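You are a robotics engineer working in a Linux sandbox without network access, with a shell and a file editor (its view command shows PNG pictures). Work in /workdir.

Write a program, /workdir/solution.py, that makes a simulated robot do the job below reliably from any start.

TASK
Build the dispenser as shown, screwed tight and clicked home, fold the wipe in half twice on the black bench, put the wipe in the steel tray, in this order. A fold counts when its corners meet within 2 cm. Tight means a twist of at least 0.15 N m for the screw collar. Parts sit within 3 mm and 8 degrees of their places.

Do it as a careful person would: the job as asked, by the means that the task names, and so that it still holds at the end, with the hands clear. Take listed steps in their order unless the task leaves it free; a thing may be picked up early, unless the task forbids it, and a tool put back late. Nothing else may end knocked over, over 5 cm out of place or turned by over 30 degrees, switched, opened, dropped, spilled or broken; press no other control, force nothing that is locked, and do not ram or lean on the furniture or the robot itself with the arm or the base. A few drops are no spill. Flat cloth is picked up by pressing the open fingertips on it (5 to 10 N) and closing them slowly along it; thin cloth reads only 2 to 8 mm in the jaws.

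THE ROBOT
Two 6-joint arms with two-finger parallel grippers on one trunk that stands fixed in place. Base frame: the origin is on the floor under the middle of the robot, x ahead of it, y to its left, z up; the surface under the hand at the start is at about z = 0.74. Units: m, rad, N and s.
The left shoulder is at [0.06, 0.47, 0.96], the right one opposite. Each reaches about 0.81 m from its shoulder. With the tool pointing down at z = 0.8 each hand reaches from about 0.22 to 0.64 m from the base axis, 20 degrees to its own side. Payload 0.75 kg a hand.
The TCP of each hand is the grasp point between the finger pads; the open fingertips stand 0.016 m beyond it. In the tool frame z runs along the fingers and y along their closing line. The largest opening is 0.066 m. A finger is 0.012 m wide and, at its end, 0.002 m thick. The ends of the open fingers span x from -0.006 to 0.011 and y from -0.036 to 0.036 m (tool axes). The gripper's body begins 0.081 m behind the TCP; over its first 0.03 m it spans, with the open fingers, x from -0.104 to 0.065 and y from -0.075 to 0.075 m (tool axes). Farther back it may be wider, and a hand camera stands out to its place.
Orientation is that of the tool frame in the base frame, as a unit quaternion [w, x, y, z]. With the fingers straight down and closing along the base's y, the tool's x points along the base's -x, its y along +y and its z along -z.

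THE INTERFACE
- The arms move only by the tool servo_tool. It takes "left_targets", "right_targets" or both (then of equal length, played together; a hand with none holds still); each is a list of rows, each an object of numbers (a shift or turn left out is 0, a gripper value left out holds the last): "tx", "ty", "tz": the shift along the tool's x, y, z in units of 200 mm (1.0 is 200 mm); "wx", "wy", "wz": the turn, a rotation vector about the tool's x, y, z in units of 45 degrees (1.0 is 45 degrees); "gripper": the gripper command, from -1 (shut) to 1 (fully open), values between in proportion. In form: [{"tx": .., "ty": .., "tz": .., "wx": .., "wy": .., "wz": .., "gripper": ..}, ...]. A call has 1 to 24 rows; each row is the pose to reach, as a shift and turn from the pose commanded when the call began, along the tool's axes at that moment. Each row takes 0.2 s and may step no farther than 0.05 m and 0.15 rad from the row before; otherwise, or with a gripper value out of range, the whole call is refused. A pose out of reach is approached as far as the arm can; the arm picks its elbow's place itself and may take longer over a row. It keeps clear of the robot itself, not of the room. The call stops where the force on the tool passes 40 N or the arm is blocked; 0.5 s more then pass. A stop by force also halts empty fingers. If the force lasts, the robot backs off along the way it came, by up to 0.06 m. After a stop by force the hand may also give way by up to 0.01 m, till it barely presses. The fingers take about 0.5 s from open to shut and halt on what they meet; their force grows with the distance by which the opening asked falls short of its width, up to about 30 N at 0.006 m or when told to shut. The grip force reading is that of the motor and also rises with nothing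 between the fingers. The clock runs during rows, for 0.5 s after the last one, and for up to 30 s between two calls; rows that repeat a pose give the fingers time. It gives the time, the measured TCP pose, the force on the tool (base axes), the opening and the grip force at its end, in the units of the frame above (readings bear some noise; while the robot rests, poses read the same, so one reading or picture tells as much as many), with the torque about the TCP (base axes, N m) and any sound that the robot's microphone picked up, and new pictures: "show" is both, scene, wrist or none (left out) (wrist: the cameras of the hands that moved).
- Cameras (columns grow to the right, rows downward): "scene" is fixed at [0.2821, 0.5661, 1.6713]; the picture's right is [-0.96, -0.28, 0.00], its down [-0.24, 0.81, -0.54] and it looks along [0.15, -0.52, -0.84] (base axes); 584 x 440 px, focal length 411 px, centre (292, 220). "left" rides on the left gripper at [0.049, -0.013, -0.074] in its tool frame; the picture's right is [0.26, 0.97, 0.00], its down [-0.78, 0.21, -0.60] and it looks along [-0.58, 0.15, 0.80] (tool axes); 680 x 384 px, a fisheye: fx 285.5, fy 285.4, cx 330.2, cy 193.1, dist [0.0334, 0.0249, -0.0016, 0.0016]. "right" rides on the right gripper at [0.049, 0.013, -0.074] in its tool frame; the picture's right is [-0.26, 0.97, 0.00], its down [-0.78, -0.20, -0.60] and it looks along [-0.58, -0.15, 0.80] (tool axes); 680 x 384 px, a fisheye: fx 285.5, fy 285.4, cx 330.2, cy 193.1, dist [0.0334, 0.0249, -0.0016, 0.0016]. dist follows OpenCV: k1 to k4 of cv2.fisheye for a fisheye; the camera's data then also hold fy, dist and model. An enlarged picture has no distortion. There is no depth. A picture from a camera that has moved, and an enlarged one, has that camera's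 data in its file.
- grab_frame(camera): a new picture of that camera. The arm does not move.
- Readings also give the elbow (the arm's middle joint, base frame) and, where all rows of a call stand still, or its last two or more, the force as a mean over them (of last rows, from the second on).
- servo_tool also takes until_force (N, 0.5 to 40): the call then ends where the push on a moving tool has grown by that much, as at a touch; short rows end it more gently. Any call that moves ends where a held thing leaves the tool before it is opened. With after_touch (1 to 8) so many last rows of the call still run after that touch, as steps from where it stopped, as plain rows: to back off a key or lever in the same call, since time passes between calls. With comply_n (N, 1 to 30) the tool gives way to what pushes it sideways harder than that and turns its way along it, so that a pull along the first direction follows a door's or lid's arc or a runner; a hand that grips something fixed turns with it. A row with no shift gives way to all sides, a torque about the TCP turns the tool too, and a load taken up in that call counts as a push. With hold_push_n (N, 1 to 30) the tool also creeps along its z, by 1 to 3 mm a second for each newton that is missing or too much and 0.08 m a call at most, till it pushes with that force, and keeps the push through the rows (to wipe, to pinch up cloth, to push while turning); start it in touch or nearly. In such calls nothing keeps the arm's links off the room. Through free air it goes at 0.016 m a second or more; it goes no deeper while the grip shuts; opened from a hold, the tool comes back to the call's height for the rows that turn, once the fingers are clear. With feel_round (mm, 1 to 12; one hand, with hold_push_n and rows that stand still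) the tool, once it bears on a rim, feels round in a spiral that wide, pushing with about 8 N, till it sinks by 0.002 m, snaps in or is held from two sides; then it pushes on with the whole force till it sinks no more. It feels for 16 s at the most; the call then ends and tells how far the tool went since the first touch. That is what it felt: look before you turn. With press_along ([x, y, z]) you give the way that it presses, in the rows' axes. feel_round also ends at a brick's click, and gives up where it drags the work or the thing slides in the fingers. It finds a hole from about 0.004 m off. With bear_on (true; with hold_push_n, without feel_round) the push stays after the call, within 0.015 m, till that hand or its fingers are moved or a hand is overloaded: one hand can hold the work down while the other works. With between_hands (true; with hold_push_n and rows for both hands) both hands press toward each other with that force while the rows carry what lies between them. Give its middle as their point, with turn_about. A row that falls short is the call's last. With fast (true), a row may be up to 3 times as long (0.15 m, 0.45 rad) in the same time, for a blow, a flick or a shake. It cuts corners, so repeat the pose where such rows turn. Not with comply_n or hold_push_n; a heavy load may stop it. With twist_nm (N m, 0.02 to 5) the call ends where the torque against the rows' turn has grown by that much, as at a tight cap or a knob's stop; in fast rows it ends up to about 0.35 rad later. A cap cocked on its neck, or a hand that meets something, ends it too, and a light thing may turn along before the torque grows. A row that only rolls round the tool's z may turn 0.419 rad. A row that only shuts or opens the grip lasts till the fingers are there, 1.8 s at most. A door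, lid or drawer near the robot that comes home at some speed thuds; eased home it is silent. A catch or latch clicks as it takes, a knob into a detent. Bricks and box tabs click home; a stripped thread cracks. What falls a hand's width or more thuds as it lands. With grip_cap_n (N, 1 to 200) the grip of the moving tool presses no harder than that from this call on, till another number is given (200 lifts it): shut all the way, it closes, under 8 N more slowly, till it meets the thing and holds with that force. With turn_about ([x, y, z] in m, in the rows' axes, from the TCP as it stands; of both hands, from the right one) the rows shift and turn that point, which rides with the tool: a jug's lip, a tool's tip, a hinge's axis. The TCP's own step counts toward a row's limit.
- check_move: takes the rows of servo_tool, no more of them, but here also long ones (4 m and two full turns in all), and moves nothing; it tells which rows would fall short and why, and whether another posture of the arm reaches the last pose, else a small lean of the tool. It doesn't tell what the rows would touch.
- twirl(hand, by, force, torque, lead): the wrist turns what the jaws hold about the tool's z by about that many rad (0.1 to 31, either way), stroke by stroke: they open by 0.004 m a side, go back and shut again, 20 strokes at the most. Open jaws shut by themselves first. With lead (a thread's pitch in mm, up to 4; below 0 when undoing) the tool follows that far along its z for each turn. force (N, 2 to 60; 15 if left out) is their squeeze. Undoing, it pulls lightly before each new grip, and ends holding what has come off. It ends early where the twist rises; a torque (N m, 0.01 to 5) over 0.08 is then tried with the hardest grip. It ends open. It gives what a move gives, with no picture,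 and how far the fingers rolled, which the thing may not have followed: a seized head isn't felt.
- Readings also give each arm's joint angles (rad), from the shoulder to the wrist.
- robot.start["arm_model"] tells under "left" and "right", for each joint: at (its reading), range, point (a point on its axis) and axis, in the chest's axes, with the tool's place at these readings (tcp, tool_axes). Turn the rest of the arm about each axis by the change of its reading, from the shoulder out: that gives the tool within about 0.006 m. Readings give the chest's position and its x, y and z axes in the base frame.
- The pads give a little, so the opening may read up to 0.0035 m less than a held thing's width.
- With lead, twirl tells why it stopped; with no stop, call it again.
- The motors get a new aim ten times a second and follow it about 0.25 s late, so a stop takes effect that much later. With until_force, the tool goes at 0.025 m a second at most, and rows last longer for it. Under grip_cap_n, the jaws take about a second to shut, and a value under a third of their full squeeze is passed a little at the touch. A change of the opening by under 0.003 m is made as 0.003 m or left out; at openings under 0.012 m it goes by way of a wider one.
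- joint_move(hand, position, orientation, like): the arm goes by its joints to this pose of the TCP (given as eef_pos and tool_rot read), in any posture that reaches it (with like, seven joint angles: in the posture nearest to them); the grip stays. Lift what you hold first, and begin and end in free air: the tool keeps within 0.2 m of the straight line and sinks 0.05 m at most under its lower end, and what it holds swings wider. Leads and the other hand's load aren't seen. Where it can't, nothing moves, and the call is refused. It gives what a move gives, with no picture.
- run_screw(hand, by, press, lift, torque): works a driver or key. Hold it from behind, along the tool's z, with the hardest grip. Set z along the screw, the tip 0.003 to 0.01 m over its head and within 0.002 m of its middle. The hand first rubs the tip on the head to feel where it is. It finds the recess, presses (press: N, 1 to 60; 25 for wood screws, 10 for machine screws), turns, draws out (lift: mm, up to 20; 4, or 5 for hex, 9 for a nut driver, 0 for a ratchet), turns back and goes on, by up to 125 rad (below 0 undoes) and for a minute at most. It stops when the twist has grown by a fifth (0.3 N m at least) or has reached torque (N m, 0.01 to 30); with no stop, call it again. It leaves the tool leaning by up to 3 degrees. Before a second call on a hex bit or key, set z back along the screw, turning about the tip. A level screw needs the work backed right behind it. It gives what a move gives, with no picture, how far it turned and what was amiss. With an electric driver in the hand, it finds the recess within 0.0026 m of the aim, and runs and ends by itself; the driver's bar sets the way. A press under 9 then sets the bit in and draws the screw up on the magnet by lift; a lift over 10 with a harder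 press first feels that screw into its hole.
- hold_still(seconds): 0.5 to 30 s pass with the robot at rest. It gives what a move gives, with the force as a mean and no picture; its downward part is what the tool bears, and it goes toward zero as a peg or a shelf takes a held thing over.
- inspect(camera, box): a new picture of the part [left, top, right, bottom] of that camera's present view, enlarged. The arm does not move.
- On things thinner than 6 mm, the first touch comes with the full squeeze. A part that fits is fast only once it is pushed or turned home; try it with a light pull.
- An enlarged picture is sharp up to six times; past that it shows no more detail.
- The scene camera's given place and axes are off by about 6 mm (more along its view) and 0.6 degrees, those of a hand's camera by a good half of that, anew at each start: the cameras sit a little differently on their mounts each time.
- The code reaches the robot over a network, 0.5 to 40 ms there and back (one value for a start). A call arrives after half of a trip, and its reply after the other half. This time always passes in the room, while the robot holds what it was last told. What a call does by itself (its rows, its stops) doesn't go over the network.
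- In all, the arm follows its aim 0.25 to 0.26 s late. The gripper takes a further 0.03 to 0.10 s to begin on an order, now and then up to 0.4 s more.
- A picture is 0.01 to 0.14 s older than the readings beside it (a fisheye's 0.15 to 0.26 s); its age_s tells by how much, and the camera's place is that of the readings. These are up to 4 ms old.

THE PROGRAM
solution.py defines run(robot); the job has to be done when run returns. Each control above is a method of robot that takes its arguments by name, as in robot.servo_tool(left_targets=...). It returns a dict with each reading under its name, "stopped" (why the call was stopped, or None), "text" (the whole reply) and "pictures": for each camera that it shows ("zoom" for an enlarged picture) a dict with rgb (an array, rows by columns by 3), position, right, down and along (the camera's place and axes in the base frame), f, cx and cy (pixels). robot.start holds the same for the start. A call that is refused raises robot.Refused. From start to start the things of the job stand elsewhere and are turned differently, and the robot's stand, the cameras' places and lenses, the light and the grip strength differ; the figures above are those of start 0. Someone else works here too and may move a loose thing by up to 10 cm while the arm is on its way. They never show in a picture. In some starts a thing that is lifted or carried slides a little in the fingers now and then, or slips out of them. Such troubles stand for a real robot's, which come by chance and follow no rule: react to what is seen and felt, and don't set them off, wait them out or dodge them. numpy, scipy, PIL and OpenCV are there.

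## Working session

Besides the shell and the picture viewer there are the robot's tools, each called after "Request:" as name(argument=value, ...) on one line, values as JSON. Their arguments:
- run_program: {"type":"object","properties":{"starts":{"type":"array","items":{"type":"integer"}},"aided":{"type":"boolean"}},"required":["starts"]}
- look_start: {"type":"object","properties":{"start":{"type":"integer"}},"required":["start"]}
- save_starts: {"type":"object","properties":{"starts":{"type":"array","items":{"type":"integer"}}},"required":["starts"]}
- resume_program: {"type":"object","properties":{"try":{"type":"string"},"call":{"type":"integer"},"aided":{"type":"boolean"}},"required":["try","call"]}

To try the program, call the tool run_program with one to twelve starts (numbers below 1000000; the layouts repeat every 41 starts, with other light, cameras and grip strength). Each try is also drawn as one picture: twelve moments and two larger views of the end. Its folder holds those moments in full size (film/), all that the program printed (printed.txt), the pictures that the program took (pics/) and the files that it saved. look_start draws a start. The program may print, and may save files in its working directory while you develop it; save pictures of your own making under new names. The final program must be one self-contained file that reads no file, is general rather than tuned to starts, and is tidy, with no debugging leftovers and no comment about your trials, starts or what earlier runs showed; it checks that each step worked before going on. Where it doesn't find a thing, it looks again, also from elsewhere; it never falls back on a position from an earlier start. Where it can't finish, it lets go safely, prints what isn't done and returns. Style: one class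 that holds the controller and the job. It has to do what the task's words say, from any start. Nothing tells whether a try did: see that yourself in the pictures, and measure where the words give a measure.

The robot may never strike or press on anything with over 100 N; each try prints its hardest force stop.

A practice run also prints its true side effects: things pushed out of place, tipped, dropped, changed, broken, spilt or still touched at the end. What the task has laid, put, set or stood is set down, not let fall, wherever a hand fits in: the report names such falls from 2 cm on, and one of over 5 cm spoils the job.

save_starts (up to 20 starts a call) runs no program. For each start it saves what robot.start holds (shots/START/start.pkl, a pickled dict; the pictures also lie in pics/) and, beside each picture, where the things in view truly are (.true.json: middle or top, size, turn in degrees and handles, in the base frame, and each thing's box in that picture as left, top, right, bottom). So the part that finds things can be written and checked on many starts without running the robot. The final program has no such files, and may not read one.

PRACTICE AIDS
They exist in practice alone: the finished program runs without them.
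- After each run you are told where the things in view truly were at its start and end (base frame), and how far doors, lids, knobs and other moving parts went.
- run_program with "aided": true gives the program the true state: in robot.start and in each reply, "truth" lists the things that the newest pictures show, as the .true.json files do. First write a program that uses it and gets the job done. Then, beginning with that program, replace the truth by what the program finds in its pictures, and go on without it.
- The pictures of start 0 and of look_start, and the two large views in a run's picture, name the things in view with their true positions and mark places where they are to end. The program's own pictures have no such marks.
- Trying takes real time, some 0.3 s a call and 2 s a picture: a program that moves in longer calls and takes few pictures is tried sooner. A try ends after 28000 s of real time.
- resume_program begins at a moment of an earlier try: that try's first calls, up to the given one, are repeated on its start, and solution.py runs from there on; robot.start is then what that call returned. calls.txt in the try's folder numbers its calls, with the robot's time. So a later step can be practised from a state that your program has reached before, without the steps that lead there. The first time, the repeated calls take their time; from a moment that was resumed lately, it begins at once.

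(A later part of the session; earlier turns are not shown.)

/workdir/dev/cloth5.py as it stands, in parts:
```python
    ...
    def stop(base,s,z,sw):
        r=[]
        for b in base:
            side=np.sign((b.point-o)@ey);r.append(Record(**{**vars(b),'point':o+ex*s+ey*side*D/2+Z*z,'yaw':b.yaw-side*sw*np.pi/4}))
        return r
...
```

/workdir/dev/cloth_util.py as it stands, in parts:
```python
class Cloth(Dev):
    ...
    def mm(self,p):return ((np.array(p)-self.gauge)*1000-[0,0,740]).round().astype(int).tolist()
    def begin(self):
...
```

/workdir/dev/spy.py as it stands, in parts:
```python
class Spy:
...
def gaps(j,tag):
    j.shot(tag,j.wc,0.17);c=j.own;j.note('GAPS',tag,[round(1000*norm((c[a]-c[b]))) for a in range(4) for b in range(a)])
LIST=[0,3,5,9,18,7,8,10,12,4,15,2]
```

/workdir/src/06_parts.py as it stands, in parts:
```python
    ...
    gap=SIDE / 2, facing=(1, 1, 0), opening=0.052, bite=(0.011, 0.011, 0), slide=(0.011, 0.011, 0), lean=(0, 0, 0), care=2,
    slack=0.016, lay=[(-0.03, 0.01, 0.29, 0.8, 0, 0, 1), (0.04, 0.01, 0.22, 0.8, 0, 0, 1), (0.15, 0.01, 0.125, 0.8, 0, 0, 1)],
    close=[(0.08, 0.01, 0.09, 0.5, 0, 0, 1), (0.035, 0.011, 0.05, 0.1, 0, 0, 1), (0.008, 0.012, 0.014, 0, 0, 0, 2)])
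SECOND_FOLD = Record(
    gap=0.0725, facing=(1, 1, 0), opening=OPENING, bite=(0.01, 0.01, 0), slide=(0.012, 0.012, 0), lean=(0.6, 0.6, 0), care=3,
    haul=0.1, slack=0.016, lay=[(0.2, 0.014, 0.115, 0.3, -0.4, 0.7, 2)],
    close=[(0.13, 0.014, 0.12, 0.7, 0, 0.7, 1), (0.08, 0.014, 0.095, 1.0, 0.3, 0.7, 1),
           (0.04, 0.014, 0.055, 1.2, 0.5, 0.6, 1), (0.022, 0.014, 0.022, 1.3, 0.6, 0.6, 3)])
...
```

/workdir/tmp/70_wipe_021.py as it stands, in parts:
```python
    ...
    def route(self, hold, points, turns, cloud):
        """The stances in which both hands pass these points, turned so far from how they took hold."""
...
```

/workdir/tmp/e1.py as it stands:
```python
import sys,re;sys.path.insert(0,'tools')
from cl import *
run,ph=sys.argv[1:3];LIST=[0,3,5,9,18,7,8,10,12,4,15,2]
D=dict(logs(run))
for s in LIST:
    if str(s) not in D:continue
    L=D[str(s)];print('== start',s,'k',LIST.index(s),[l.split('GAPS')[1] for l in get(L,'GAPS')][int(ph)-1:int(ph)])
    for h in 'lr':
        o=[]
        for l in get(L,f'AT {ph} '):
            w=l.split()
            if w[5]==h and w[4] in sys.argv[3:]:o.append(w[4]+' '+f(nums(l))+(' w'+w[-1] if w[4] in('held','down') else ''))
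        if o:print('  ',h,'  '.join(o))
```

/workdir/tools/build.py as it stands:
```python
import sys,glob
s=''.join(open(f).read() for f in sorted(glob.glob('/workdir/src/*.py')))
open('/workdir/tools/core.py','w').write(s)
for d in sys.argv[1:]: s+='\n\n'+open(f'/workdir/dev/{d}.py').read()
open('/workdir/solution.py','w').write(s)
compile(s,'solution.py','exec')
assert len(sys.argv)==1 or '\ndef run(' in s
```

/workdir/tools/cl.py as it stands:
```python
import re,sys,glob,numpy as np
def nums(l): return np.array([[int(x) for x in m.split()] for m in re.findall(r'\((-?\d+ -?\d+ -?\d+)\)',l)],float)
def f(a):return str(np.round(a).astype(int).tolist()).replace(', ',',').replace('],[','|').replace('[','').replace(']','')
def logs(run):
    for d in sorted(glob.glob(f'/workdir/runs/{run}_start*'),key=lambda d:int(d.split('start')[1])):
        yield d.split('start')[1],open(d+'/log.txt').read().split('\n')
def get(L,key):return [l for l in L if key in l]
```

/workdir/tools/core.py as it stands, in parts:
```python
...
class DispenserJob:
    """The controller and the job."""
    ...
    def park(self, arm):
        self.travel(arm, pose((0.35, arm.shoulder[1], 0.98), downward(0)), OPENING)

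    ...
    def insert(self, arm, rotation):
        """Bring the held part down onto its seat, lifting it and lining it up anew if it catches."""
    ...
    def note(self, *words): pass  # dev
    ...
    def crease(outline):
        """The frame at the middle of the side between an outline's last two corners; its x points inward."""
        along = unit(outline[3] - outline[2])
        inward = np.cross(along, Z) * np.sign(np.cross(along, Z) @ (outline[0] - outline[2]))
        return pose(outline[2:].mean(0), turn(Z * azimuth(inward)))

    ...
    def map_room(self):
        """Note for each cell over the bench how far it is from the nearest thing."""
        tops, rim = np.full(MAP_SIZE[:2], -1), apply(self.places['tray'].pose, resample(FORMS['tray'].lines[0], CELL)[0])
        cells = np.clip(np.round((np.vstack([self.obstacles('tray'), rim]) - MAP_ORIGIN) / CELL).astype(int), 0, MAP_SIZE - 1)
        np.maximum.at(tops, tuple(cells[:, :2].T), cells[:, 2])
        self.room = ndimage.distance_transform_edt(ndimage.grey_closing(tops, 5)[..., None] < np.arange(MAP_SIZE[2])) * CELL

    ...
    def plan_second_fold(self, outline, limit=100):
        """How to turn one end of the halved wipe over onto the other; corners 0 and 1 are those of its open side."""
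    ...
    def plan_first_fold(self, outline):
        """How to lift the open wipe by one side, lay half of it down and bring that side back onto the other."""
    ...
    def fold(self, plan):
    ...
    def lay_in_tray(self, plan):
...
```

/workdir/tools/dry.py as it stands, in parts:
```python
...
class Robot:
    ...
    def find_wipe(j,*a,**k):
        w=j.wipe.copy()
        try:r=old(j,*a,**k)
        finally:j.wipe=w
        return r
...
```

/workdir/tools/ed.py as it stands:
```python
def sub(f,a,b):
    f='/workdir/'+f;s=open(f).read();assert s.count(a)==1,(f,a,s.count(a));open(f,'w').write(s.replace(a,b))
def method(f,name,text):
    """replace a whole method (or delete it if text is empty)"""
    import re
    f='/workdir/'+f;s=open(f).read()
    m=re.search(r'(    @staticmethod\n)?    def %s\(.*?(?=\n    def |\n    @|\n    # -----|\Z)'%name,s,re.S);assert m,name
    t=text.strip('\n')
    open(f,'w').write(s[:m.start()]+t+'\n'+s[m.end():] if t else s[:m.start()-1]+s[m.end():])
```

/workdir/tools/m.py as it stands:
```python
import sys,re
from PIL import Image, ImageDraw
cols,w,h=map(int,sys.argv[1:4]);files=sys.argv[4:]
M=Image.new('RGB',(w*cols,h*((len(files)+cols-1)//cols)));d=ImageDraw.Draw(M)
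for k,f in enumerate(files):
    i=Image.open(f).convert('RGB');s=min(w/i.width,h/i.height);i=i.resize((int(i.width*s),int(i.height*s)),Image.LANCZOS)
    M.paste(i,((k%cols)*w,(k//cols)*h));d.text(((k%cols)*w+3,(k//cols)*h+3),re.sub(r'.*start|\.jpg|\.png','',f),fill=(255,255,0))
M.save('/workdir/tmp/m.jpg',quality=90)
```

Request:
run_program(starts=[0,3,5,9,18,7,8,10,12,4,15,2], aided=true)

```text
start 0: the program ran to its end; ended at 202 s after 114 calls; force stops 0; side effects: none; picture: runs/026_start0/film.png
truly, at the start (base frame, m): dispenser bottle middle [0.59, 0.209, 0.783], turned -68.0 degrees; dispenser pump middle [0.66, 0.358, 0.752], turned 157.0 degrees; travel lock sleeve middle [0.44, 0.381, 0.752], turned -84.0 degrees; screw collar middle [0.506, 0.38, 0.747], turned -166.0 degrees; pump dish middle [0.322, 0.244, 0.75], turned 137.0 degrees; dust cover middle [0.355, 0.378, 0.747], turned -147.0 degrees; wipe middle [0.456, -0.036, 0.74], its own corners [[0.306, 0.127, 0.741], [0.294, -0.175, 0.741], [0.597, -0.193, 0.741], [0.609, 0.11, 0.741]], 100% lying open; black bench top [0.602, 0.0, 0.74], turned -90.0 degrees; tray top [0.46, -0.335, 0.744], turned -90.0 degrees; steel tray middle [0.46, -0.335, 0.751], turned -90.0 degrees; pump stand middle [0.585, 0.39, 0.779], turned -90.0 degrees
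truly, at the end (base frame, m): dispenser bottle middle [0.59, 0.209, 0.783], turned -68.0 degrees; dispenser pump middle [0.66, 0.358, 0.752], turned 157.0 degrees; screw collar middle [0.506, 0.38, 0.747], turned -166.0 degrees; pump dish middle [0.322, 0.244, 0.75], turned 137.0 degrees; wipe middle [0.446, -0.332, 0.752], its own corners [[0.353, -0.263, 0.763], [0.388, -0.358, 0.745], [0.385, -0.285, 0.745], [0.366, -0.228, 0.75]], 31% lying open; black bench top [0.602, 0.0, 0.74], turned -90.0 degrees; tray top [0.46, -0.335, 0.744], turned -90.0 degrees; steel tray middle [0.46, -0.335, 0.751], turned -90.0 degrees; pump stand middle [0.585, 0.39, 0.779], turned -90.0 degrees

start 3: the program ran to its end; ended at 210 s after 124 calls; force stops 0; side effects: none; picture: runs/026_start3/film.png
truly, at the start (base frame, m): dispenser bottle middle [0.486, 0.415, 0.783], turned -89.0 degrees; dispenser pump middle [0.337, 0.498, 0.752], turned -64.0 degrees; travel lock sleeve middle [0.341, 0.177, 0.752], turned 51.0 degrees; screw collar middle [0.372, 0.236, 0.747], turned 82.0 degrees; pump dish middle [0.353, 0.363, 0.75], turned -86.0 degrees; dust cover middle [0.573, 0.193, 0.747], turned -78.0 degrees; wipe middle [0.487, -0.019, 0.74], its own corners [[0.327, 0.135, 0.741], [0.334, -0.167, 0.741], [0.637, -0.167, 0.741], [0.631, 0.136, 0.741]], 100% lying open; black bench top [0.602, 0.0, 0.74], turned -90.0 degrees; tray top [0.46, -0.335, 0.744], turned -90.0 degrees; steel tray middle [0.46, -0.335, 0.751], turned -90.0 degrees; pump stand middle [0.585, 0.39, 0.779], turned -90.0 degrees
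truly, at the end (base frame, m): dispenser bottle middle [0.486, 0.415, 0.783], turned -89.0 degrees; dispenser pump middle [0.337, 0.498, 0.752], turned -64.0 degrees; travel lock sleeve middle [0.341, 0.177, 0.752], turned 51.0 degrees; screw collar middle [0.372, 0.236, 0.747], turned 82.0 degrees; pump dish middle [0.353, 0.363, 0.75], turned -86.0 degrees; dust cover middle [0.573, 0.193, 0.747], turned -78.0 degrees; wipe middle [0.459, -0.256, 0.753], its own corners [[0.377, -0.124, 0.742], [0.406, -0.305, 0.745], [0.432, -0.257, 0.745], [0.39, -0.127, 0.741]], 39% lying open; black bench top [0.602, 0.0, 0.74], turned -90.0 degrees; steel tray middle [0.46, -0.335, 0.751], turned -90.0 degrees; pump stand middle [0.585, 0.39, 0.779], turned -90.0 degrees

start 5: the program ran to its end; ended at 202 s after 124 calls; force stops 0; side effects: none; picture: runs/026_start5/film.png
truly, at the start (base frame, m): dispenser bottle middle [0.329, 0.372, 0.783], turned -122.0 degrees; dispenser pump middle [0.407, 0.229, 0.752], turned 114.0 degrees; travel lock sleeve middle [0.506, 0.435, 0.752], turned -59.0 degrees; screw collar middle [0.55, 0.349, 0.747], turned -7.0 degrees; pump dish middle [0.59, 0.232, 0.75], turned -10.0 degrees; dust cover middle [0.525, 0.525, 0.747], turned 112.0 degrees; wipe middle [0.513, 0.013, 0.74], its own corners [[0.36, 0.174, 0.741], [0.353, -0.129, 0.741], [0.657, -0.141, 0.741], [0.663, 0.161, 0.741]], 100% lying open; black bench top [0.602, 0.05, 0.74], turned -90.0 degrees; tray top [0.46, -0.285, 0.744], turned -90.0 degrees; pump stand middle [0.585, 0.44, 0.779], turned -90.0 degrees; steel tray middle [0.46, -0.285, 0.751], turned -90.0 degrees; dispenser leaflet middle [0.79, 0.221, 0.873], turned -92.0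 degrees
truly, at the end (base frame, m): dispenser bottle middle [0.329, 0.372, 0.783], turned -122.0 degrees; dispenser pump middle [0.407, 0.229, 0.752], turned 114.0 degrees; travel lock sleeve middle [0.506, 0.435, 0.752], turned -59.0 degrees; screw collar middle [0.55, 0.349, 0.747], turned -7.0 degrees; pump dish middle [0.59, 0.232, 0.75], turned -10.0 degrees; dust cover middle [0.525, 0.525, 0.747], turned 112.0 degrees; wipe middle [0.475, -0.284, 0.75], its own corners [[0.425, -0.184, 0.755], [0.488, -0.254, 0.744], [0.371, -0.256, 0.745], [0.389, -0.178, 0.757]], 35% lying open; black bench top [0.602, 0.05, 0.74], turned -90.0 degrees; tray top [0.46, -0.285, 0.744], turned -90.0 degrees; pump stand middle [0.585, 0.44, 0.779], turned -90.0 degrees; steel tray middle [0.46, -0.285, 0.751], turned -90.0 degrees

start 9: the program ran to its end; ended at 202 s after 114 calls; force stops 0; side effects: none; picture: runs/026_start9/film.png
truly, at the start (base frame, m): dispenser bottle middle [0.397, 0.437, 0.783], turned 77.0 degrees; dispenser pump middle [0.647, 0.467, 0.752], turned 177.0 degrees; travel lock sleeve middle [0.374, 0.291, 0.752], turned 113.0 degrees; screw collar middle [0.312, 0.255, 0.747], turned -141.0 degrees; pump dish middle [0.508, 0.481, 0.75], turned 61.0 degrees; dust cover middle [0.586, 0.316, 0.747], turned 7.0 degrees; wipe middle [0.446, 0.039, 0.74], its own corners [[0.303, 0.209, 0.741], [0.277, -0.092, 0.741], [0.579, -0.124, 0.741], [0.606, 0.177, 0.741]], 100% lying open; black bench top [0.602, 0.05, 0.74], turned -90.0 degrees; tray top [0.46, -0.285, 0.744], turned -90.0 degrees; pump stand middle [0.585, 0.44, 0.779], turned -90.0 degrees; steel tray middle [0.46, -0.285, 0.751], turned -90.0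 degrees
truly, at the end (base frame, m): dispenser bottle middle [0.397, 0.437, 0.783], turned 77.0 degrees; dispenser pump middle [0.647, 0.467, 0.752], turned 177.0 degrees; travel lock sleeve middle [0.374, 0.291, 0.752], turned 113.0 degrees; screw collar middle [0.312, 0.255, 0.747], turned -141.0 degrees; pump dish middle [0.508, 0.481, 0.75], turned 61.0 degrees; wipe middle [0.456, -0.276, 0.751], its own corners [[0.363, -0.196, 0.747], [0.386, -0.269, 0.744], [0.378, -0.259, 0.746], [0.381, -0.183, 0.745]], 28% lying open; black bench top [0.602, 0.05, 0.74], turned -90.0 degrees; tray top [0.46, -0.285, 0.744], turned -90.0 degrees; steel tray middle [0.46, -0.285, 0.751], turned -90.0 degrees; pump stand middle [0.585, 0.44, 0.779], turned -90.0 degrees

start 18: the program ran to its end; ended at 207 s after 120 calls; force stops 0; side effects: none; picture: runs/026_start18/film.png
truly, at the start (base frame, m): dispenser bottle middle [0.322, 0.257, 0.783], turned -172.0 degrees; dispenser pump middle [0.417, 0.465, 0.752], turned -24.0 degrees; travel lock sleeve middle [0.468, 0.361, 0.752], turned -152.0 degrees; screw collar middle [0.563, 0.26, 0.747], turned 20.0 degrees; pump dish middle [0.317, 0.403, 0.75], turned -162.0 degrees; dust cover middle [0.545, 0.352, 0.747], turned -69.0 degrees; wipe middle [0.458, 0.003, 0.74], its own corners [[0.298, 0.157, 0.741], [0.304, -0.145, 0.741], [0.608, -0.145, 0.741], [0.602, 0.158, 0.741]], 100% lying open; black bench top [0.552, 0.05, 0.74], turned -90.0 degrees; tray top [0.41, -0.285, 0.744], turned -90.0 degrees; pump stand middle [0.535, 0.44, 0.779], turned -90.0 degrees; steel tray middle [0.41, -0.285, 0.751], turned -90.0 degrees
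truly, at the end (base frame, m): dispenser bottle middle [0.322, 0.257, 0.783], turned -172.0 degrees; dispenser pump middle [0.417, 0.465, 0.752], turned -24.0 degrees; travel lock sleeve middle [0.468, 0.361, 0.752], turned -152.0 degrees; screw collar middle [0.563, 0.26, 0.747], turned 20.0 degrees; pump dish middle [0.317, 0.403, 0.75], turned -162.0 degrees; dust cover middle [0.545, 0.352, 0.747], turned -69.0 degrees; wipe middle [0.397, -0.275, 0.749], its own corners [[0.306, -0.194, 0.75], [0.333, -0.261, 0.745], [0.309, -0.267, 0.745], [0.304, -0.191, 0.751]], 32% lying open; black bench top [0.552, 0.05, 0.74], turned -90.0 degrees; tray top [0.41, -0.285, 0.744], turned -90.0 degrees; pump stand middle [0.535, 0.44, 0.779], turned -90.0 degrees; steel tray middle [0.41, -0.285, 0.751], turned -90.0 degrees

start 7: the program ran to its end; ended at 205 s after 120 calls; force stops 0; side effects: none; picture: runs/026_start7/film.png
truly, at the start (base frame, m): dispenser bottle middle [0.395, 0.34, 0.783], turned 103.0 degrees; dispenser pump middle [0.371, 0.183, 0.752], turned -102.0 degrees; travel lock sleeve middle [0.324, 0.355, 0.752], turned -128.0 degrees; screw collar middle [0.312, 0.417, 0.747], turned -87.0 degrees; pump dish middle [0.549, 0.177, 0.75], turned -178.0 degrees; dust cover middle [0.549, 0.258, 0.747], turned 163.0 degrees; wipe middle [0.426, -0.006, 0.74], its own corners [[0.261, 0.143, 0.741], [0.277, -0.159, 0.741], [0.581, -0.149, 0.741], [0.565, 0.153, 0.741]], 100% lying open; black bench top [0.602, 0.0, 0.74], turned -90.0 degrees; tray top [0.46, -0.335, 0.744], turned -90.0 degrees; pump stand middle [0.585, 0.39, 0.779], turned -90.0 degrees; steel tray middle [0.46, -0.335, 0.751], turned -90.0 degrees
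truly, at the end (base frame, m): dispenser bottle middle [0.359, 0.299, 0.783], turned 107.0 degrees; dispenser pump middle [0.371, 0.183, 0.752], turned -102.0 degrees; travel lock sleeve middle [0.324, 0.355, 0.752], turned -128.0 degrees; screw collar middle [0.312, 0.417, 0.747], turned -87.0 degrees; pump dish middle [0.549, 0.177, 0.75], turned -178.0 degrees; dust cover middle [0.549, 0.258, 0.747], turned 163.0 degrees; wipe middle [0.455, -0.273, 0.756], its own corners [[0.371, -0.225, 0.765], [0.381, -0.364, 0.761], [0.545, -0.224, 0.741], [0.399, -0.153, 0.741]], 38% lying open; black bench top [0.602, 0.0, 0.74], turned -90.0 degrees; tray top [0.46, -0.335, 0.744], turned -90.0 degrees; steel tray middle [0.46, -0.335, 0.751], turned -90.0 degrees; pump stand middle [0.585, 0.39, 0.779], turned -90.0 degrees

start 8: the program ran to its end; ended at 210 s after 130 calls; force stops 0; side effects: ck wipe is still touched; picture: runs/026_start8/film.png
truly, at the start (base frame, m): dispenser bottle middle [0.318, 0.523, 0.783], turned 151.0 degrees; dispenser pump middle [0.603, 0.219, 0.752], turned 102.0 degrees; travel lock sleeve middle [0.605, 0.166, 0.752], turned 161.0 degrees; screw collar middle [0.308, 0.219, 0.747], turned 142.0 degrees; pump dish middle [0.623, 0.351, 0.75], turned -85.0 degrees; dust cover middle [0.41, 0.448, 0.747], turned 9.0 degrees; wipe middle [0.386, 0.023, 0.74], its own corners [[0.211, 0.16, 0.741], [0.248, -0.14, 0.741], [0.551, -0.109, 0.741], [0.513, 0.192, 0.741]], 100% lying open; black bench top [0.552, 0.05, 0.74], turned -90.0 degrees; tray top [0.41, -0.285, 0.744], turned -90.0 degrees; steel tray middle [0.41, -0.285, 0.751], turned -90.0 degrees; pump stand middle [0.535, 0.44, 0.779],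 turned -90.0 degrees
truly, at the end (base frame, m): dispenser bottle middle [0.318, 0.523, 0.783], turned 151.0 degrees; dispenser pump middle [0.603, 0.219, 0.752], turned 102.0 degrees; travel lock sleeve middle [0.605, 0.166, 0.752], turned 161.0 degrees; screw collar middle [0.308, 0.219, 0.747], turned 142.0 degrees; pump dish middle [0.623, 0.351, 0.75], turned -85.0 degrees; dust cover middle [0.41, 0.448, 0.747], turned 9.0 degrees; wipe middle [0.369, -0.02, 0.744], its own corners [[0.508, 0.077, 0.741], [0.354, -0.173, 0.741], [0.371, -0.158, 0.754], [0.508, 0.043, 0.741]], 51% lying open; black bench top [0.552, 0.05, 0.74], turned -90.0 degrees; steel tray middle [0.41, -0.285, 0.751], turned -90.0 degrees; dispenser leaflet middle [0.79, 0.219, 0.873], turned -90.0 degrees
lution.py", line 2049, in middle
    j.pinch([b])
    ~~~~~~~^^^^^
  File "solution.py", line 1836, in pinch
    raise Mishap("the wipe can't be pinched")
<run_path>.Mishap: the wipe can't be pinched

start 10: the program ran to its end; ended at 196 s after 119 calls; force stops 0; side effects: none; picture: runs/026_start10/film.png
truly, at the start (base frame, m): dispenser bottle middle [0.302, 0.476, 0.783], turned 58.0 degrees; dispenser pump middle [0.441, 0.232, 0.752], turned 129.0 degrees; travel lock sleeve middle [0.688, 0.432, 0.752], turned -8.0 degrees; screw collar middle [0.253, 0.224, 0.747], turned -118.0 degrees; pump dish middle [0.345, 0.222, 0.75], turned 172.0 degrees; dust cover middle [0.289, 0.317, 0.747], turned -14.0 degrees; wipe middle [0.459, 0.009, 0.74], its own corners [[0.304, 0.168, 0.741], [0.3, -0.134, 0.741], [0.604, -0.144, 0.741], [0.608, 0.159, 0.741]], 100% lying open; black bench top [0.552, 0.05, 0.74], turned -90.0 degrees; tray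 top [0.41, -0.285, 0.744], turned -90.0 degrees; pump stand middle [0.535, 0.44, 0.779], turned -90.0 degrees; steel tray middle [0.41, -0.285, 0.751], turned -90.0 degrees
truly, at the end (base frame, m): dispenser pump middle [0.441, 0.232, 0.752], turned 129.0 degrees; screw collar middle [0.253, 0.224, 0.747], turned -118.0 degrees; pump dish middle [0.345, 0.222, 0.75], turned 172.0 degrees; dust cover middle [0.289, 0.317, 0.747], turned -14.0 degrees; wipe middle [0.399, -0.212, 0.761], its own corners [[0.305, -0.16, 0.766], [0.407, -0.281, 0.745], [0.358, -0.156, 0.741], [0.363, -0.082, 0.741]], 31% lying open; black bench top [0.552, 0.05, 0.74], turned -90.0 degrees; tray top [0.41, -0.285, 0.744], turned -90.0 degrees; steel tray middle [0.41, -0.285, 0.751], turned -90.0 degrees

start 12: the program ran to its end; ended at 193 s after 112 calls; force stops 0; side effects: ck wipe is still touched; picture: runs/026_start12/film.png
truly, at the start (base frame, m): dispenser bottle middle [0.494, 0.25, 0.783], turned -178.0 degrees; dispenser pump middle [0.303, 0.319, 0.752], turned 6.0 degrees; travel lock sleeve middle [0.71, 0.486, 0.752], turned -83.0 degrees; screw collar middle [0.389, 0.546, 0.747], turned -62.0 degrees; pump dish middle [0.483, 0.534, 0.75], turned -106.0 degrees; dust cover middle [0.359, 0.46, 0.747], turned 134.0 degrees; wipe middle [0.375, 0.014, 0.74], its own corners [[0.203, 0.154, 0.741], [0.235, -0.147, 0.741], [0.537, -0.121, 0.741], [0.505, 0.18, 0.741]], 100% lying open; black bench top [0.552, 0.05, 0.74], turned -90.0 degrees; tray top [0.41, -0.285, 0.744], turned -90.0 degrees; pump stand middle [0.535, 0.44, 0.779], turned -90.0 degrees; steel tray middle [0.41, -0.285, 0.751], turned -90.0 degrees; dispenser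 leaflet middle [0.75, 0.123, 0.873], turned -95.0 degrees
truly, at the end (base frame, m): dispenser bottle middle [0.494, 0.25, 0.783], turned -178.0 degrees; dispenser pump middle [0.303, 0.319, 0.752], turned 6.0 degrees; travel lock sleeve middle [0.71, 0.486, 0.752], turned -83.0 degrees; screw collar middle [0.389, 0.546, 0.747], turned -62.0 degrees; pump dish middle [0.483, 0.534, 0.75], turned -106.0 degrees; dust cover middle [0.359, 0.46, 0.747], turned 134.0 degrees; wipe middle [0.38, 0.044, 0.743], its own corners [[0.39, 0.211, 0.741], [0.491, -0.074, 0.741], [0.508, -0.046, 0.741], [0.393, 0.206, 0.741]], 53% lying open; black bench top [0.552, 0.05, 0.74], turned -90.0 degrees; dispenser leaflet middle [0.75, 0.123, 0.873], turned -95.0 degrees; steel tray middle [0.41, -0.285, 0.751], turned -90.0 degrees; pump stand middle [0.535, 0.44, 0.779], turned -90.0 degrees
lution.py", line 2049, in middle
    j.pinch([b])
    ~~~~~~~^^^^^
  File "solution.py", line 1836, in pinch
    raise Mishap("the wipe can't be pinched")
<run_path>.Mishap: the wipe can't be pinched

start 4: the program ran to its end; ended at 211 s after 123 calls; force stops 0; side effects: none; picture: runs/026_start4/film.png
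truly, at the start (base frame, m): dispenser bottle middle [0.492, 0.53, 0.783], turned 21.0 degrees; dispenser pump middle [0.382, 0.297, 0.752], turned -46.0 degrees; travel lock sleeve middle [0.38, 0.53, 0.752], turned 78.0 degrees; screw collar middle [0.569, 0.282, 0.747], turned 9.0 degrees; pump dish middle [0.301, 0.178, 0.75], turned -119.0 degrees; dust cover middle [0.444, 0.419, 0.747], turned -100.0 degrees; wipe middle [0.448, -0.021, 0.74], its own corners [[0.285, 0.129, 0.741], [0.298, -0.173, 0.741], [0.601, -0.166, 0.741], [0.589, 0.137, 0.741]], 100% lying open; black bench top [0.552, 0.0, 0.74], turned -90.0 degrees; tray top [0.41, -0.335, 0.744], turned -90.0 degrees; pump stand middle [0.535, 0.39, 0.779], turned -90.0 degrees; steel tray middle [0.41, -0.335, 0.751], turned -90.0 degrees
truly, at the end (base frame, m): dispenser bottle middle [0.492, 0.53, 0.783], turned 21.0 degrees; dispenser pump middle [0.382, 0.297, 0.752], turned -46.0 degrees; travel lock sleeve middle [0.38, 0.53, 0.752], turned 78.0 degrees; screw collar middle [0.569, 0.282, 0.747], turned 9.0 degrees; pump dish middle [0.301, 0.178, 0.75], turned -119.0 degrees; dust cover middle [0.444, 0.419, 0.747], turned -100.0 degrees; wipe middle [0.4, -0.336, 0.756], its own corners [[0.306, -0.252, 0.745], [0.334, -0.319, 0.748], [0.424, -0.26, 0.745], [0.337, -0.234, 0.745]], 26% lying open; black bench top [0.552, 0.0, 0.74], turned -90.0 degrees; tray top [0.41, -0.335, 0.744], turned -90.0 degrees; steel tray middle [0.41, -0.335, 0.751], turned -90.0 degrees; pump stand middle [0.535, 0.39, 0.779], turned -90.0 degrees

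start 15: the program ran to its end; ended at 162 s after 95 calls; force stops 0; side effects: none; picture: runs/026_start15/film.png
truly, at the start (base frame, m): dispenser bottle middle [0.579, 0.497, 0.783], turned 72.0 degrees; dispenser pump middle [0.358, 0.175, 0.752], turned -93.0 degrees; travel lock sleeve middle [0.395, 0.313, 0.752], turned 155.0 degrees; screw collar middle [0.314, 0.348, 0.747], turned 137.0 degrees; pump dish middle [0.576, 0.187, 0.75], turned -76.0 degrees; dust cover middle [0.688, 0.386, 0.747], turned -114.0 degrees; wipe middle [0.466, -0.054, 0.74], its own corners [[0.3, 0.093, 0.741], [0.319, -0.209, 0.741], [0.622, -0.195, 0.741], [0.603, 0.107, 0.741]], 100% lying open; black bench top [0.602, 0.0, 0.74], turned -90.0 degrees; steel tray middle [0.46, -0.335, 0.751], turned -90.0 degrees; pump stand middle [0.585, 0.39, 0.779], turned -90.0 degrees
truly, at the end (base frame, m): dispenser bottle middle [0.579, 0.497, 0.783], turned 72.0 degrees; dispenser pump middle [0.358, 0.175, 0.752], turned -93.0 degrees; travel lock sleeve middle [0.395, 0.313, 0.752], turned 155.0 degrees; screw collar middle [0.314, 0.348, 0.747], turned 137.0 degrees; pump dish middle [0.576, 0.187, 0.75], turned -76.0 degrees; dust cover middle [0.688, 0.386, 0.747], turned -114.0 degrees; wipe middle [0.45, -0.017, 0.742], its own corners [[0.468, 0.147, 0.741], [0.313, -0.098, 0.742], [0.307, -0.096, 0.741], [0.481, 0.147, 0.741]], 52% lying open; black bench top [0.602, 0.0, 0.74], turned -90.0 degrees; tray top [0.46, -0.335, 0.744], turned -90.0 degrees; steel tray middle [0.46, -0.335, 0.751], turned -90.0 degrees; dispenser leaflet middle [0.8, 0.03, 0.873], turned -102.0 degrees; pump stand middle [0.585, 0.39, 0.779], turned -90.0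 degrees
75,20),0.08);j.carry([[a.stance],[s]]);a.stance=s
    ~~~~~~~^^^^^
  File "solution.py", line 1836, in pinch
    raise Mishap("the wipe can't be pinched")
<run_path>.Mishap: the wipe can't be pinched

start 2: the program ran to its end; ended at 202 s after 114 calls; force stops 0; side effects: none; picture: runs/026_start2/film.png
truly, at the start (base frame, m): dispenser bottle middle [0.442, 0.377, 0.783], turned 32.0 degrees; dispenser pump middle [0.581, 0.506, 0.752], turned 17.0 degrees; travel lock sleeve middle [0.431, 0.303, 0.752], turned -151.0 degrees; screw collar middle [0.703, 0.188, 0.747], turned -161.0 degrees; pump dish middle [0.419, 0.2, 0.75], turned -87.0 degrees; dust cover middle [0.746, 0.503, 0.747], turned 3.0 degrees; wipe middle [0.5, -0.026, 0.74], its own corners [[0.323, 0.108, 0.741], [0.365, -0.192, 0.741], [0.667, -0.155, 0.741], [0.625, 0.145, 0.741]], 100% lying open; black bench top [0.652, 0.0, 0.74], turned -90.0 degrees; tray top [0.51, -0.335, 0.744], turned -90.0 degrees; pump stand middle [0.635, 0.39, 0.779], turned -90.0 degrees
truly, at the end (base frame, m): dispenser bottle middle [0.442, 0.377, 0.783], turned 32.0 degrees; dispenser pump middle [0.581, 0.506, 0.752], turned 17.0 degrees; travel lock sleeve middle [0.431, 0.303, 0.752], turned -151.0 degrees; screw collar middle [0.703, 0.188, 0.747], turned -161.0 degrees; pump dish middle [0.419, 0.2, 0.75], turned -87.0 degrees; dust cover middle [0.746, 0.503, 0.747], turned 3.0 degrees; wipe middle [0.5, -0.322, 0.752], its own corners [[0.385, -0.262, 0.764], [0.457, -0.289, 0.752], [0.458, -0.256, 0.745], [0.427, -0.229, 0.75]], 33% lying open; black bench top [0.652, 0.0, 0.74], turned -90.0 degrees; tray top [0.51, -0.335, 0.744], turned -90.0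 degrees; steel tray middle [0.51, -0.335, 0.751], turned -90.0 degrees; pump stand middle [0.635, 0.39, 0.779], turned -90.0 degrees
```

```bash
cd /workdir; python tmp/e1.py 026 1 down laid; F=""; for s in 0 9 18 2; do F="$F $(ls runs/026_start$s/t*_crease.jpg | tail -1) $(ls runs/026_start$s/t*_down.jpg | sed -n 6p) $(ls runs/026_start$s/t*fold2.jpg)"; done; python tools/m.py 6 330 250 $F
```

```text
== start 0 k 0 [' fold1 (295 298 8 5 300 303)']
   l down 14,15,20|9,7,19|2,0,1 w1.8  laid 11,14,63|2,6,2|2,0,1
   r down 13,15,22|3,9,20|-3,0,1 w1.4  laid 13,15,68|5,3,2|-3,0,1
== start 3 k 1 [' fold1 (291 292 7 17 300 302)']
   l down 19,18,29|10,8,33|-1,2,1 w1.8  laid 17,14,74|-13,12,1|-1,2,1
   r down 19,16,28|9,8,29|0,0,1 w1.8  laid 18,15,75|7,2,2|0,0,1
== start 5 k 2 [' fold1 (280 285 5 19 289 293)']
   l down 14,17,17|14,16,30|0,6,1 w1.4  laid 9,10,65|12,14,13|0,6,1
   r down 15,17,18|11,5,21|11,5,1 w1.9  laid 0,16,61|11,10,2|11,5,1
== start 9 k 3 [' fold1 (292 300 9 8 295 303)']
   l down 11,18,16|4,10,22|3,2,1 w1.5  laid 13,14,67|6,4,8|3,2,1
   r down 14,15,20|6,7,15|-1,-1,1 w1.5  laid 13,13,64|3,7,2|-1,-1,1
== start 18 k 4 [' fold1 (293 292 4 6 299 298)']
   l down 16,18,25|10,10,22|3,3,1 w2.3  laid 16,16,74|4,9,2|3,3,1
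   r down 20,16,28|16,11,16|0,3,1 w1.7  laid 20,15,74|-2,2,5|-3,3,1
== start 7 k 5 [' fold1 (291 296 7 18 297 302)']
   l down 14,15,17|9,15,28|2,1,1 w2.3  laid -1,14,62|-7,7,15|2,1,1
   r down 16,18,22|15,9,21|-1,0,1 w1.5  laid -5,11,63|-5,5,1|-1,0,1
== start 8 k 6 [' fold1 (301 297 24 23 281 277)']
   l down 18,21,20|-1,0,1|15,16,28 w0.6  laid 22,14,63|0,1,1|-12,21,2
   r down 15,19,23|-10,1,1|17,22,36 w1.9  laid 14,16,69|-10,1,1|5,5,18
== start 10 k 7 [' fold1 (282 296 19 3 284 298)']
   l down 17,19,24|7,6,21|2,3,1 w1.9  laid 17,17,73|5,5,2|2,3,1
   r down 21,17,30|13,10,27|0,4,1 w2.2  laid 20,15,75|-20,16,4|-5,3,1
== start 12 k 8 [' fold1 (302 292 17 9 302 293)']
   l down 16,16,21|-3,-1,1|17,9,9 w2.0  laid 10,20,65|-3,-1,1|5,0,1
   r down 19,14,16|-2,2,1|17,12,14 w1.7  laid 20,9,62|-2,2,1|-14,13,1
== start 4 k 9 [' fold1 (291 296 6 8 296 301)']
   l down 12,18,21|0,6,16|1,1,1 w1.5  laid 12,15,66|-5,6,1|1,1,1
   r down 14,17,21|8,9,24|0,1,1 w1.5  laid 15,14,68|1,7,2|0,1,1
== start 15 k 10 [' fold1 (292 293 7 12 300 302)']
   l down 20,16,29|15,9,27|4,-1,1 w1.9  laid 20,16,74|-5,7,1|4,-1,1
   r down 21,18,29|12,10,28|-1,2,1 w2.2  laid 20,15,75|6,4,2|-1,2,1
== start 2 k 11 [' fold1 (290 298 9 14 294 303)']
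   l down 15,17,20|9,5,22|-1,1,1 w1.8  laid -11,10,56|-13,7,6|-1,1,1
   r down 15,17,21|14,5,22|1,-1,1 w1.6  laid -5,16,63|-4,8,1|1,-1,1
```

View /workdir/tmp/m.jpg

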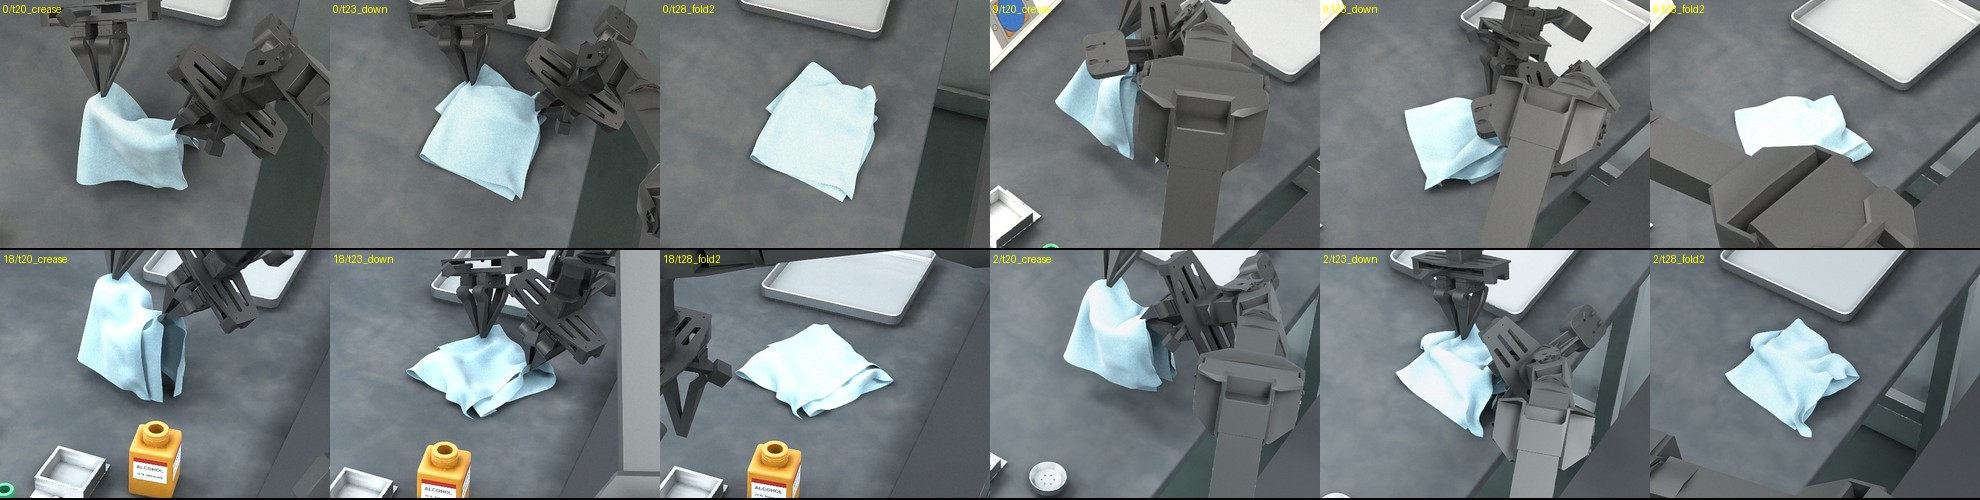

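```bash
cd /workdir
python - <<'E'
import sys;sys.path.insert(0,'tools')
from ed import *
s=open('src/06_parts.py').read()
a=s.index("    slack=0.016, lay=[(-0.03, 0.01, 0.29");b=s.index("SECOND_FOLD = Record(")
s=s[:a]+"""    slack=0.02, lay=[(-0.03, 0.013, 0.29, 0.8, 0, 0, 1), (0.04, 0.013, 0.22, 0.8, 0, 0, 1), (0.15, 0.013, 0.125, 0.8, 0, 0, 1),
                     (0.11, 0.014, 0.1, 0.6, 0, 0, 1)],
    close=[(0.07, 0.015, 0.072, 0.4, 0, 0, 1), (0.042, 0.016, 0.05, 0.1, 0, 0, 1), (0.014, 0.016, 0.022, 0, 0, 0, 2)])
"""+s[b:]
open('src/06_parts.py','w').write(s)
E
cat > dev/cloth9.py <<'E'
def variant(k):
    S=SECOND_FOLD;S.slack=0.024
    sw=(1.4,0.7)[k%2];H=(0.06,0.085)[(k//2)%2];x,z=[(0.03,0.02),(0.04,0.03),(0.025,0.014)][k//4]
    S.lay=[(0.27,0.016,0.045,0,0,0.6,2),(0.21,0.016,H,0.2*sw,0,0.7,2),(0.15,0.016,H,0.5*sw,0.2,0.7,2)]
    S.close=[(0.09,0.016,0.7*H,0.8*sw,0.4,0.7,1),(x+0.02,0.016,z+0.01,0.95*sw,0.55,0.6,1),(x,0.016,z,sw,0.6,0.6,3)]
def passing(j,route,stop):
    s=DispenserJob.passing(j,route,stop)
    if route.style is SECOND_FOLD and stop[0]<0.1:s.point=s.point+route.target[:3,0]*0.012*(0.6-s.lean@route.target[:3,0])
    return s
def plan_laying(j,outline,limit=100):
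    if j.phase<3:outline=outline+j.crease(outline)[:3,0]*0.025
    return DispenserJob.plan_laying(j,outline,limit)
Cloth.passing=passing;Cloth.plan_laying=plan_laying
def main(j,robot):
    L,R=j.arms;j.robot=Spy(robot,j);j.begin();k=LIST.index(j.layout);variant(k);j.map_room()
    j.phase=1;p=j.plan_first_fold(j.wipe);j.note('PLAN',p.cost,j.mm(p.result));j.fold(p)
    j.phase=2;j.find_wipe();gaps(j,'fold1');j.note('OUTLINE',j.mm(j.wipe),'hull',(j.hull*1000).round().astype(int).tolist())
    p=j.plan_second_fold(j.wipe,1500);j.note('PLAN',p.cost);j.fold(p)
    j.phase=3;j.find_wipe();j.park(R);gaps(j,'fold2');j.note('OUTLINE',j.mm(j.wipe),'hull',(j.hull*1000).round().astype(int).tolist())
    p=j.plan_laying(j.wipe,300);j.note('PLAN',p.cost);j.lay_in_tray(p)
    j.park(R);gaps(j,'tray')
E
export OMP_NUM_THREADS=1 OPENBLAS_NUM_THREADS=1; python tools/build.py cache util cloth_util spy cloth9 && time python tools/dry.py 0; grep -E "PLAN|stance|Error|line " tmp/dry/log.txt | cut -c1-200; cat tmp/c3.py; grep -h SEEN runs/026_start{0,3,5,9,8,12}/log.txt | cut -d' ' -f4- | sed 's/  */ /g; s/\.[0-9]//g; s/\. / /g; s/\.\]/]/g; s/vision//; s/truth/T/; s/left/l/; s/right/r/' | tr '\n' ';'
```

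```text
4 6s PLAN 12.0394 ((525 125 0) (311 -89 0) (413 -192 0) (628 23 0))
7 10s stance left [0.317 0.116 0.74 ] yaw -47.4029 lean 0.0500 cost 0.0425 seen None
16 22s stance right [ 0.308 -0.163  0.74 ] yaw 42.4355 lean 0.0000 cost 0.0604 seen None
27 36s stances ((0.2000 -136 30 15) (0.0000 45 0 15)) ((0.3000 -136 45 15) (0.0000 45 0 15)) ((1.0000 -136 90 15) (0.0000 45 0 15)) ((1.0000 -159 60 0) (0.4000 68 0 15))
34 47s stances ((1.8000 -148 75 0) (0.8000 57 30 15))
40 50s stances ((0.8000 -96 60 0) (0.0000 5 0 15)) ((0.9000 -90 45 0) (0.0000 -1 0 0))
60 73s PLAN 9.2306
63 78s stance left [ 0.343 -0.105  0.74 ] yaw -11.4592 lean 0.6860 cost 105.1918 seen [ 15.6 -17.4   0. ]
72 91s stance right [ 0.415 -0.176  0.74 ] yaw 90.0000 lean 0.7500 cost 0.3197 seen None
82 104s stances ((0.7000 0 30 45) (0.2000 90 -15 60)) ((0.1000 16 0 55) (0.0000 74 0 70)) ((1.5000 6 -25 70) (4.8000 84 -10 70))
89 111s stances ((5.1000 64 55 55) (4.7000 -9 -5 40))
95 117s stances ((0.1000 76 55 60) (0.7000 14 -20 45)) ((0.3000 80 45 45) (2.1000 10 -15 45))
116 141s PLAN 1.3661
117 145s stance right [ 0.404 -0.098  0.74 ] yaw -45.0000 lean 0.0000 cost 0.0362 seen None
126 157s stances ((0.0000 0 0 0)) ((0.0000 0 0 0))
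128 161s stances ((0.0000 0 0 0)) ((0.1000 0 0 0))
import sys;sys.path.insert(0,'tmp')
from c2 import *
import core
src=open(f'dev/{sys.argv[1]}.py').read();exec(src[:src.index('def main')],vars(core));LIST=[0,3,5,9,18,7,8,10,12,4,15,2]
for s in map(int,sys.argv[2:]):
    core.variant(LIST.index(s))
    d=sorted(glob.glob(f'runs/*_start{s}/state_survey.pkl'))[-1].rsplit('/',1)[0]
    j=world(d,False);t=time.time();j.map_room()
    p=j.plan_first_fold(j.wipe);print(d,'%.0fs'%(time.time()-t));showp(j,p)
    if p.cost>=100:continue
    p=j.plan_second_fold(p.result);showp(j,p)
    p=j.plan_laying(p.result);showp(j,p)
l  [-18 23] T [-18 24 1 ];r  [ 3 -21] T [ 4 -22 1 ];l  [1 1] T [1 1 1 ];r  [-0 -0] T [-0 -0 1 ];l  [-9 16] T [-11 17 1 ];r  [ 4 -16 ] T [ 4 -17 1 ];l  [0 1 ] T [-0 2 1 ];r  [-0 0] T [ 0 -0 1 ];l  [-19 15] T [-5 15 1 ];r  [-7 -1] T [19 -4 1];l  [-14 6] T [0 5 1 ];r  [-10 6] T [-0 5 1 ];l  [-10 0] T [-8 2 1 ];r  [-17 -0] T [-16 -1 1 ];l  [-0 0] T [2 1 1 ];r  [2 0] T [ 1 -1 1 ];l  [ 7 51] T [30 49 1 ];r  None T [ 32 -47 1 ];l  [-20 7] T [-24 4 1 ];r  [-21 -5 ] T [-27 -3 1 ];l  [ 7 -26] T [ 5 -26 1 ];r  [-15 25] T [-17 28 1 ];l  [ 0 -0] T [-1 -0 1 ];r  [1 0] T [-0 2 1 ];
real	0m27.252s
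user	0m26.865s
sys	0m0.240s
```

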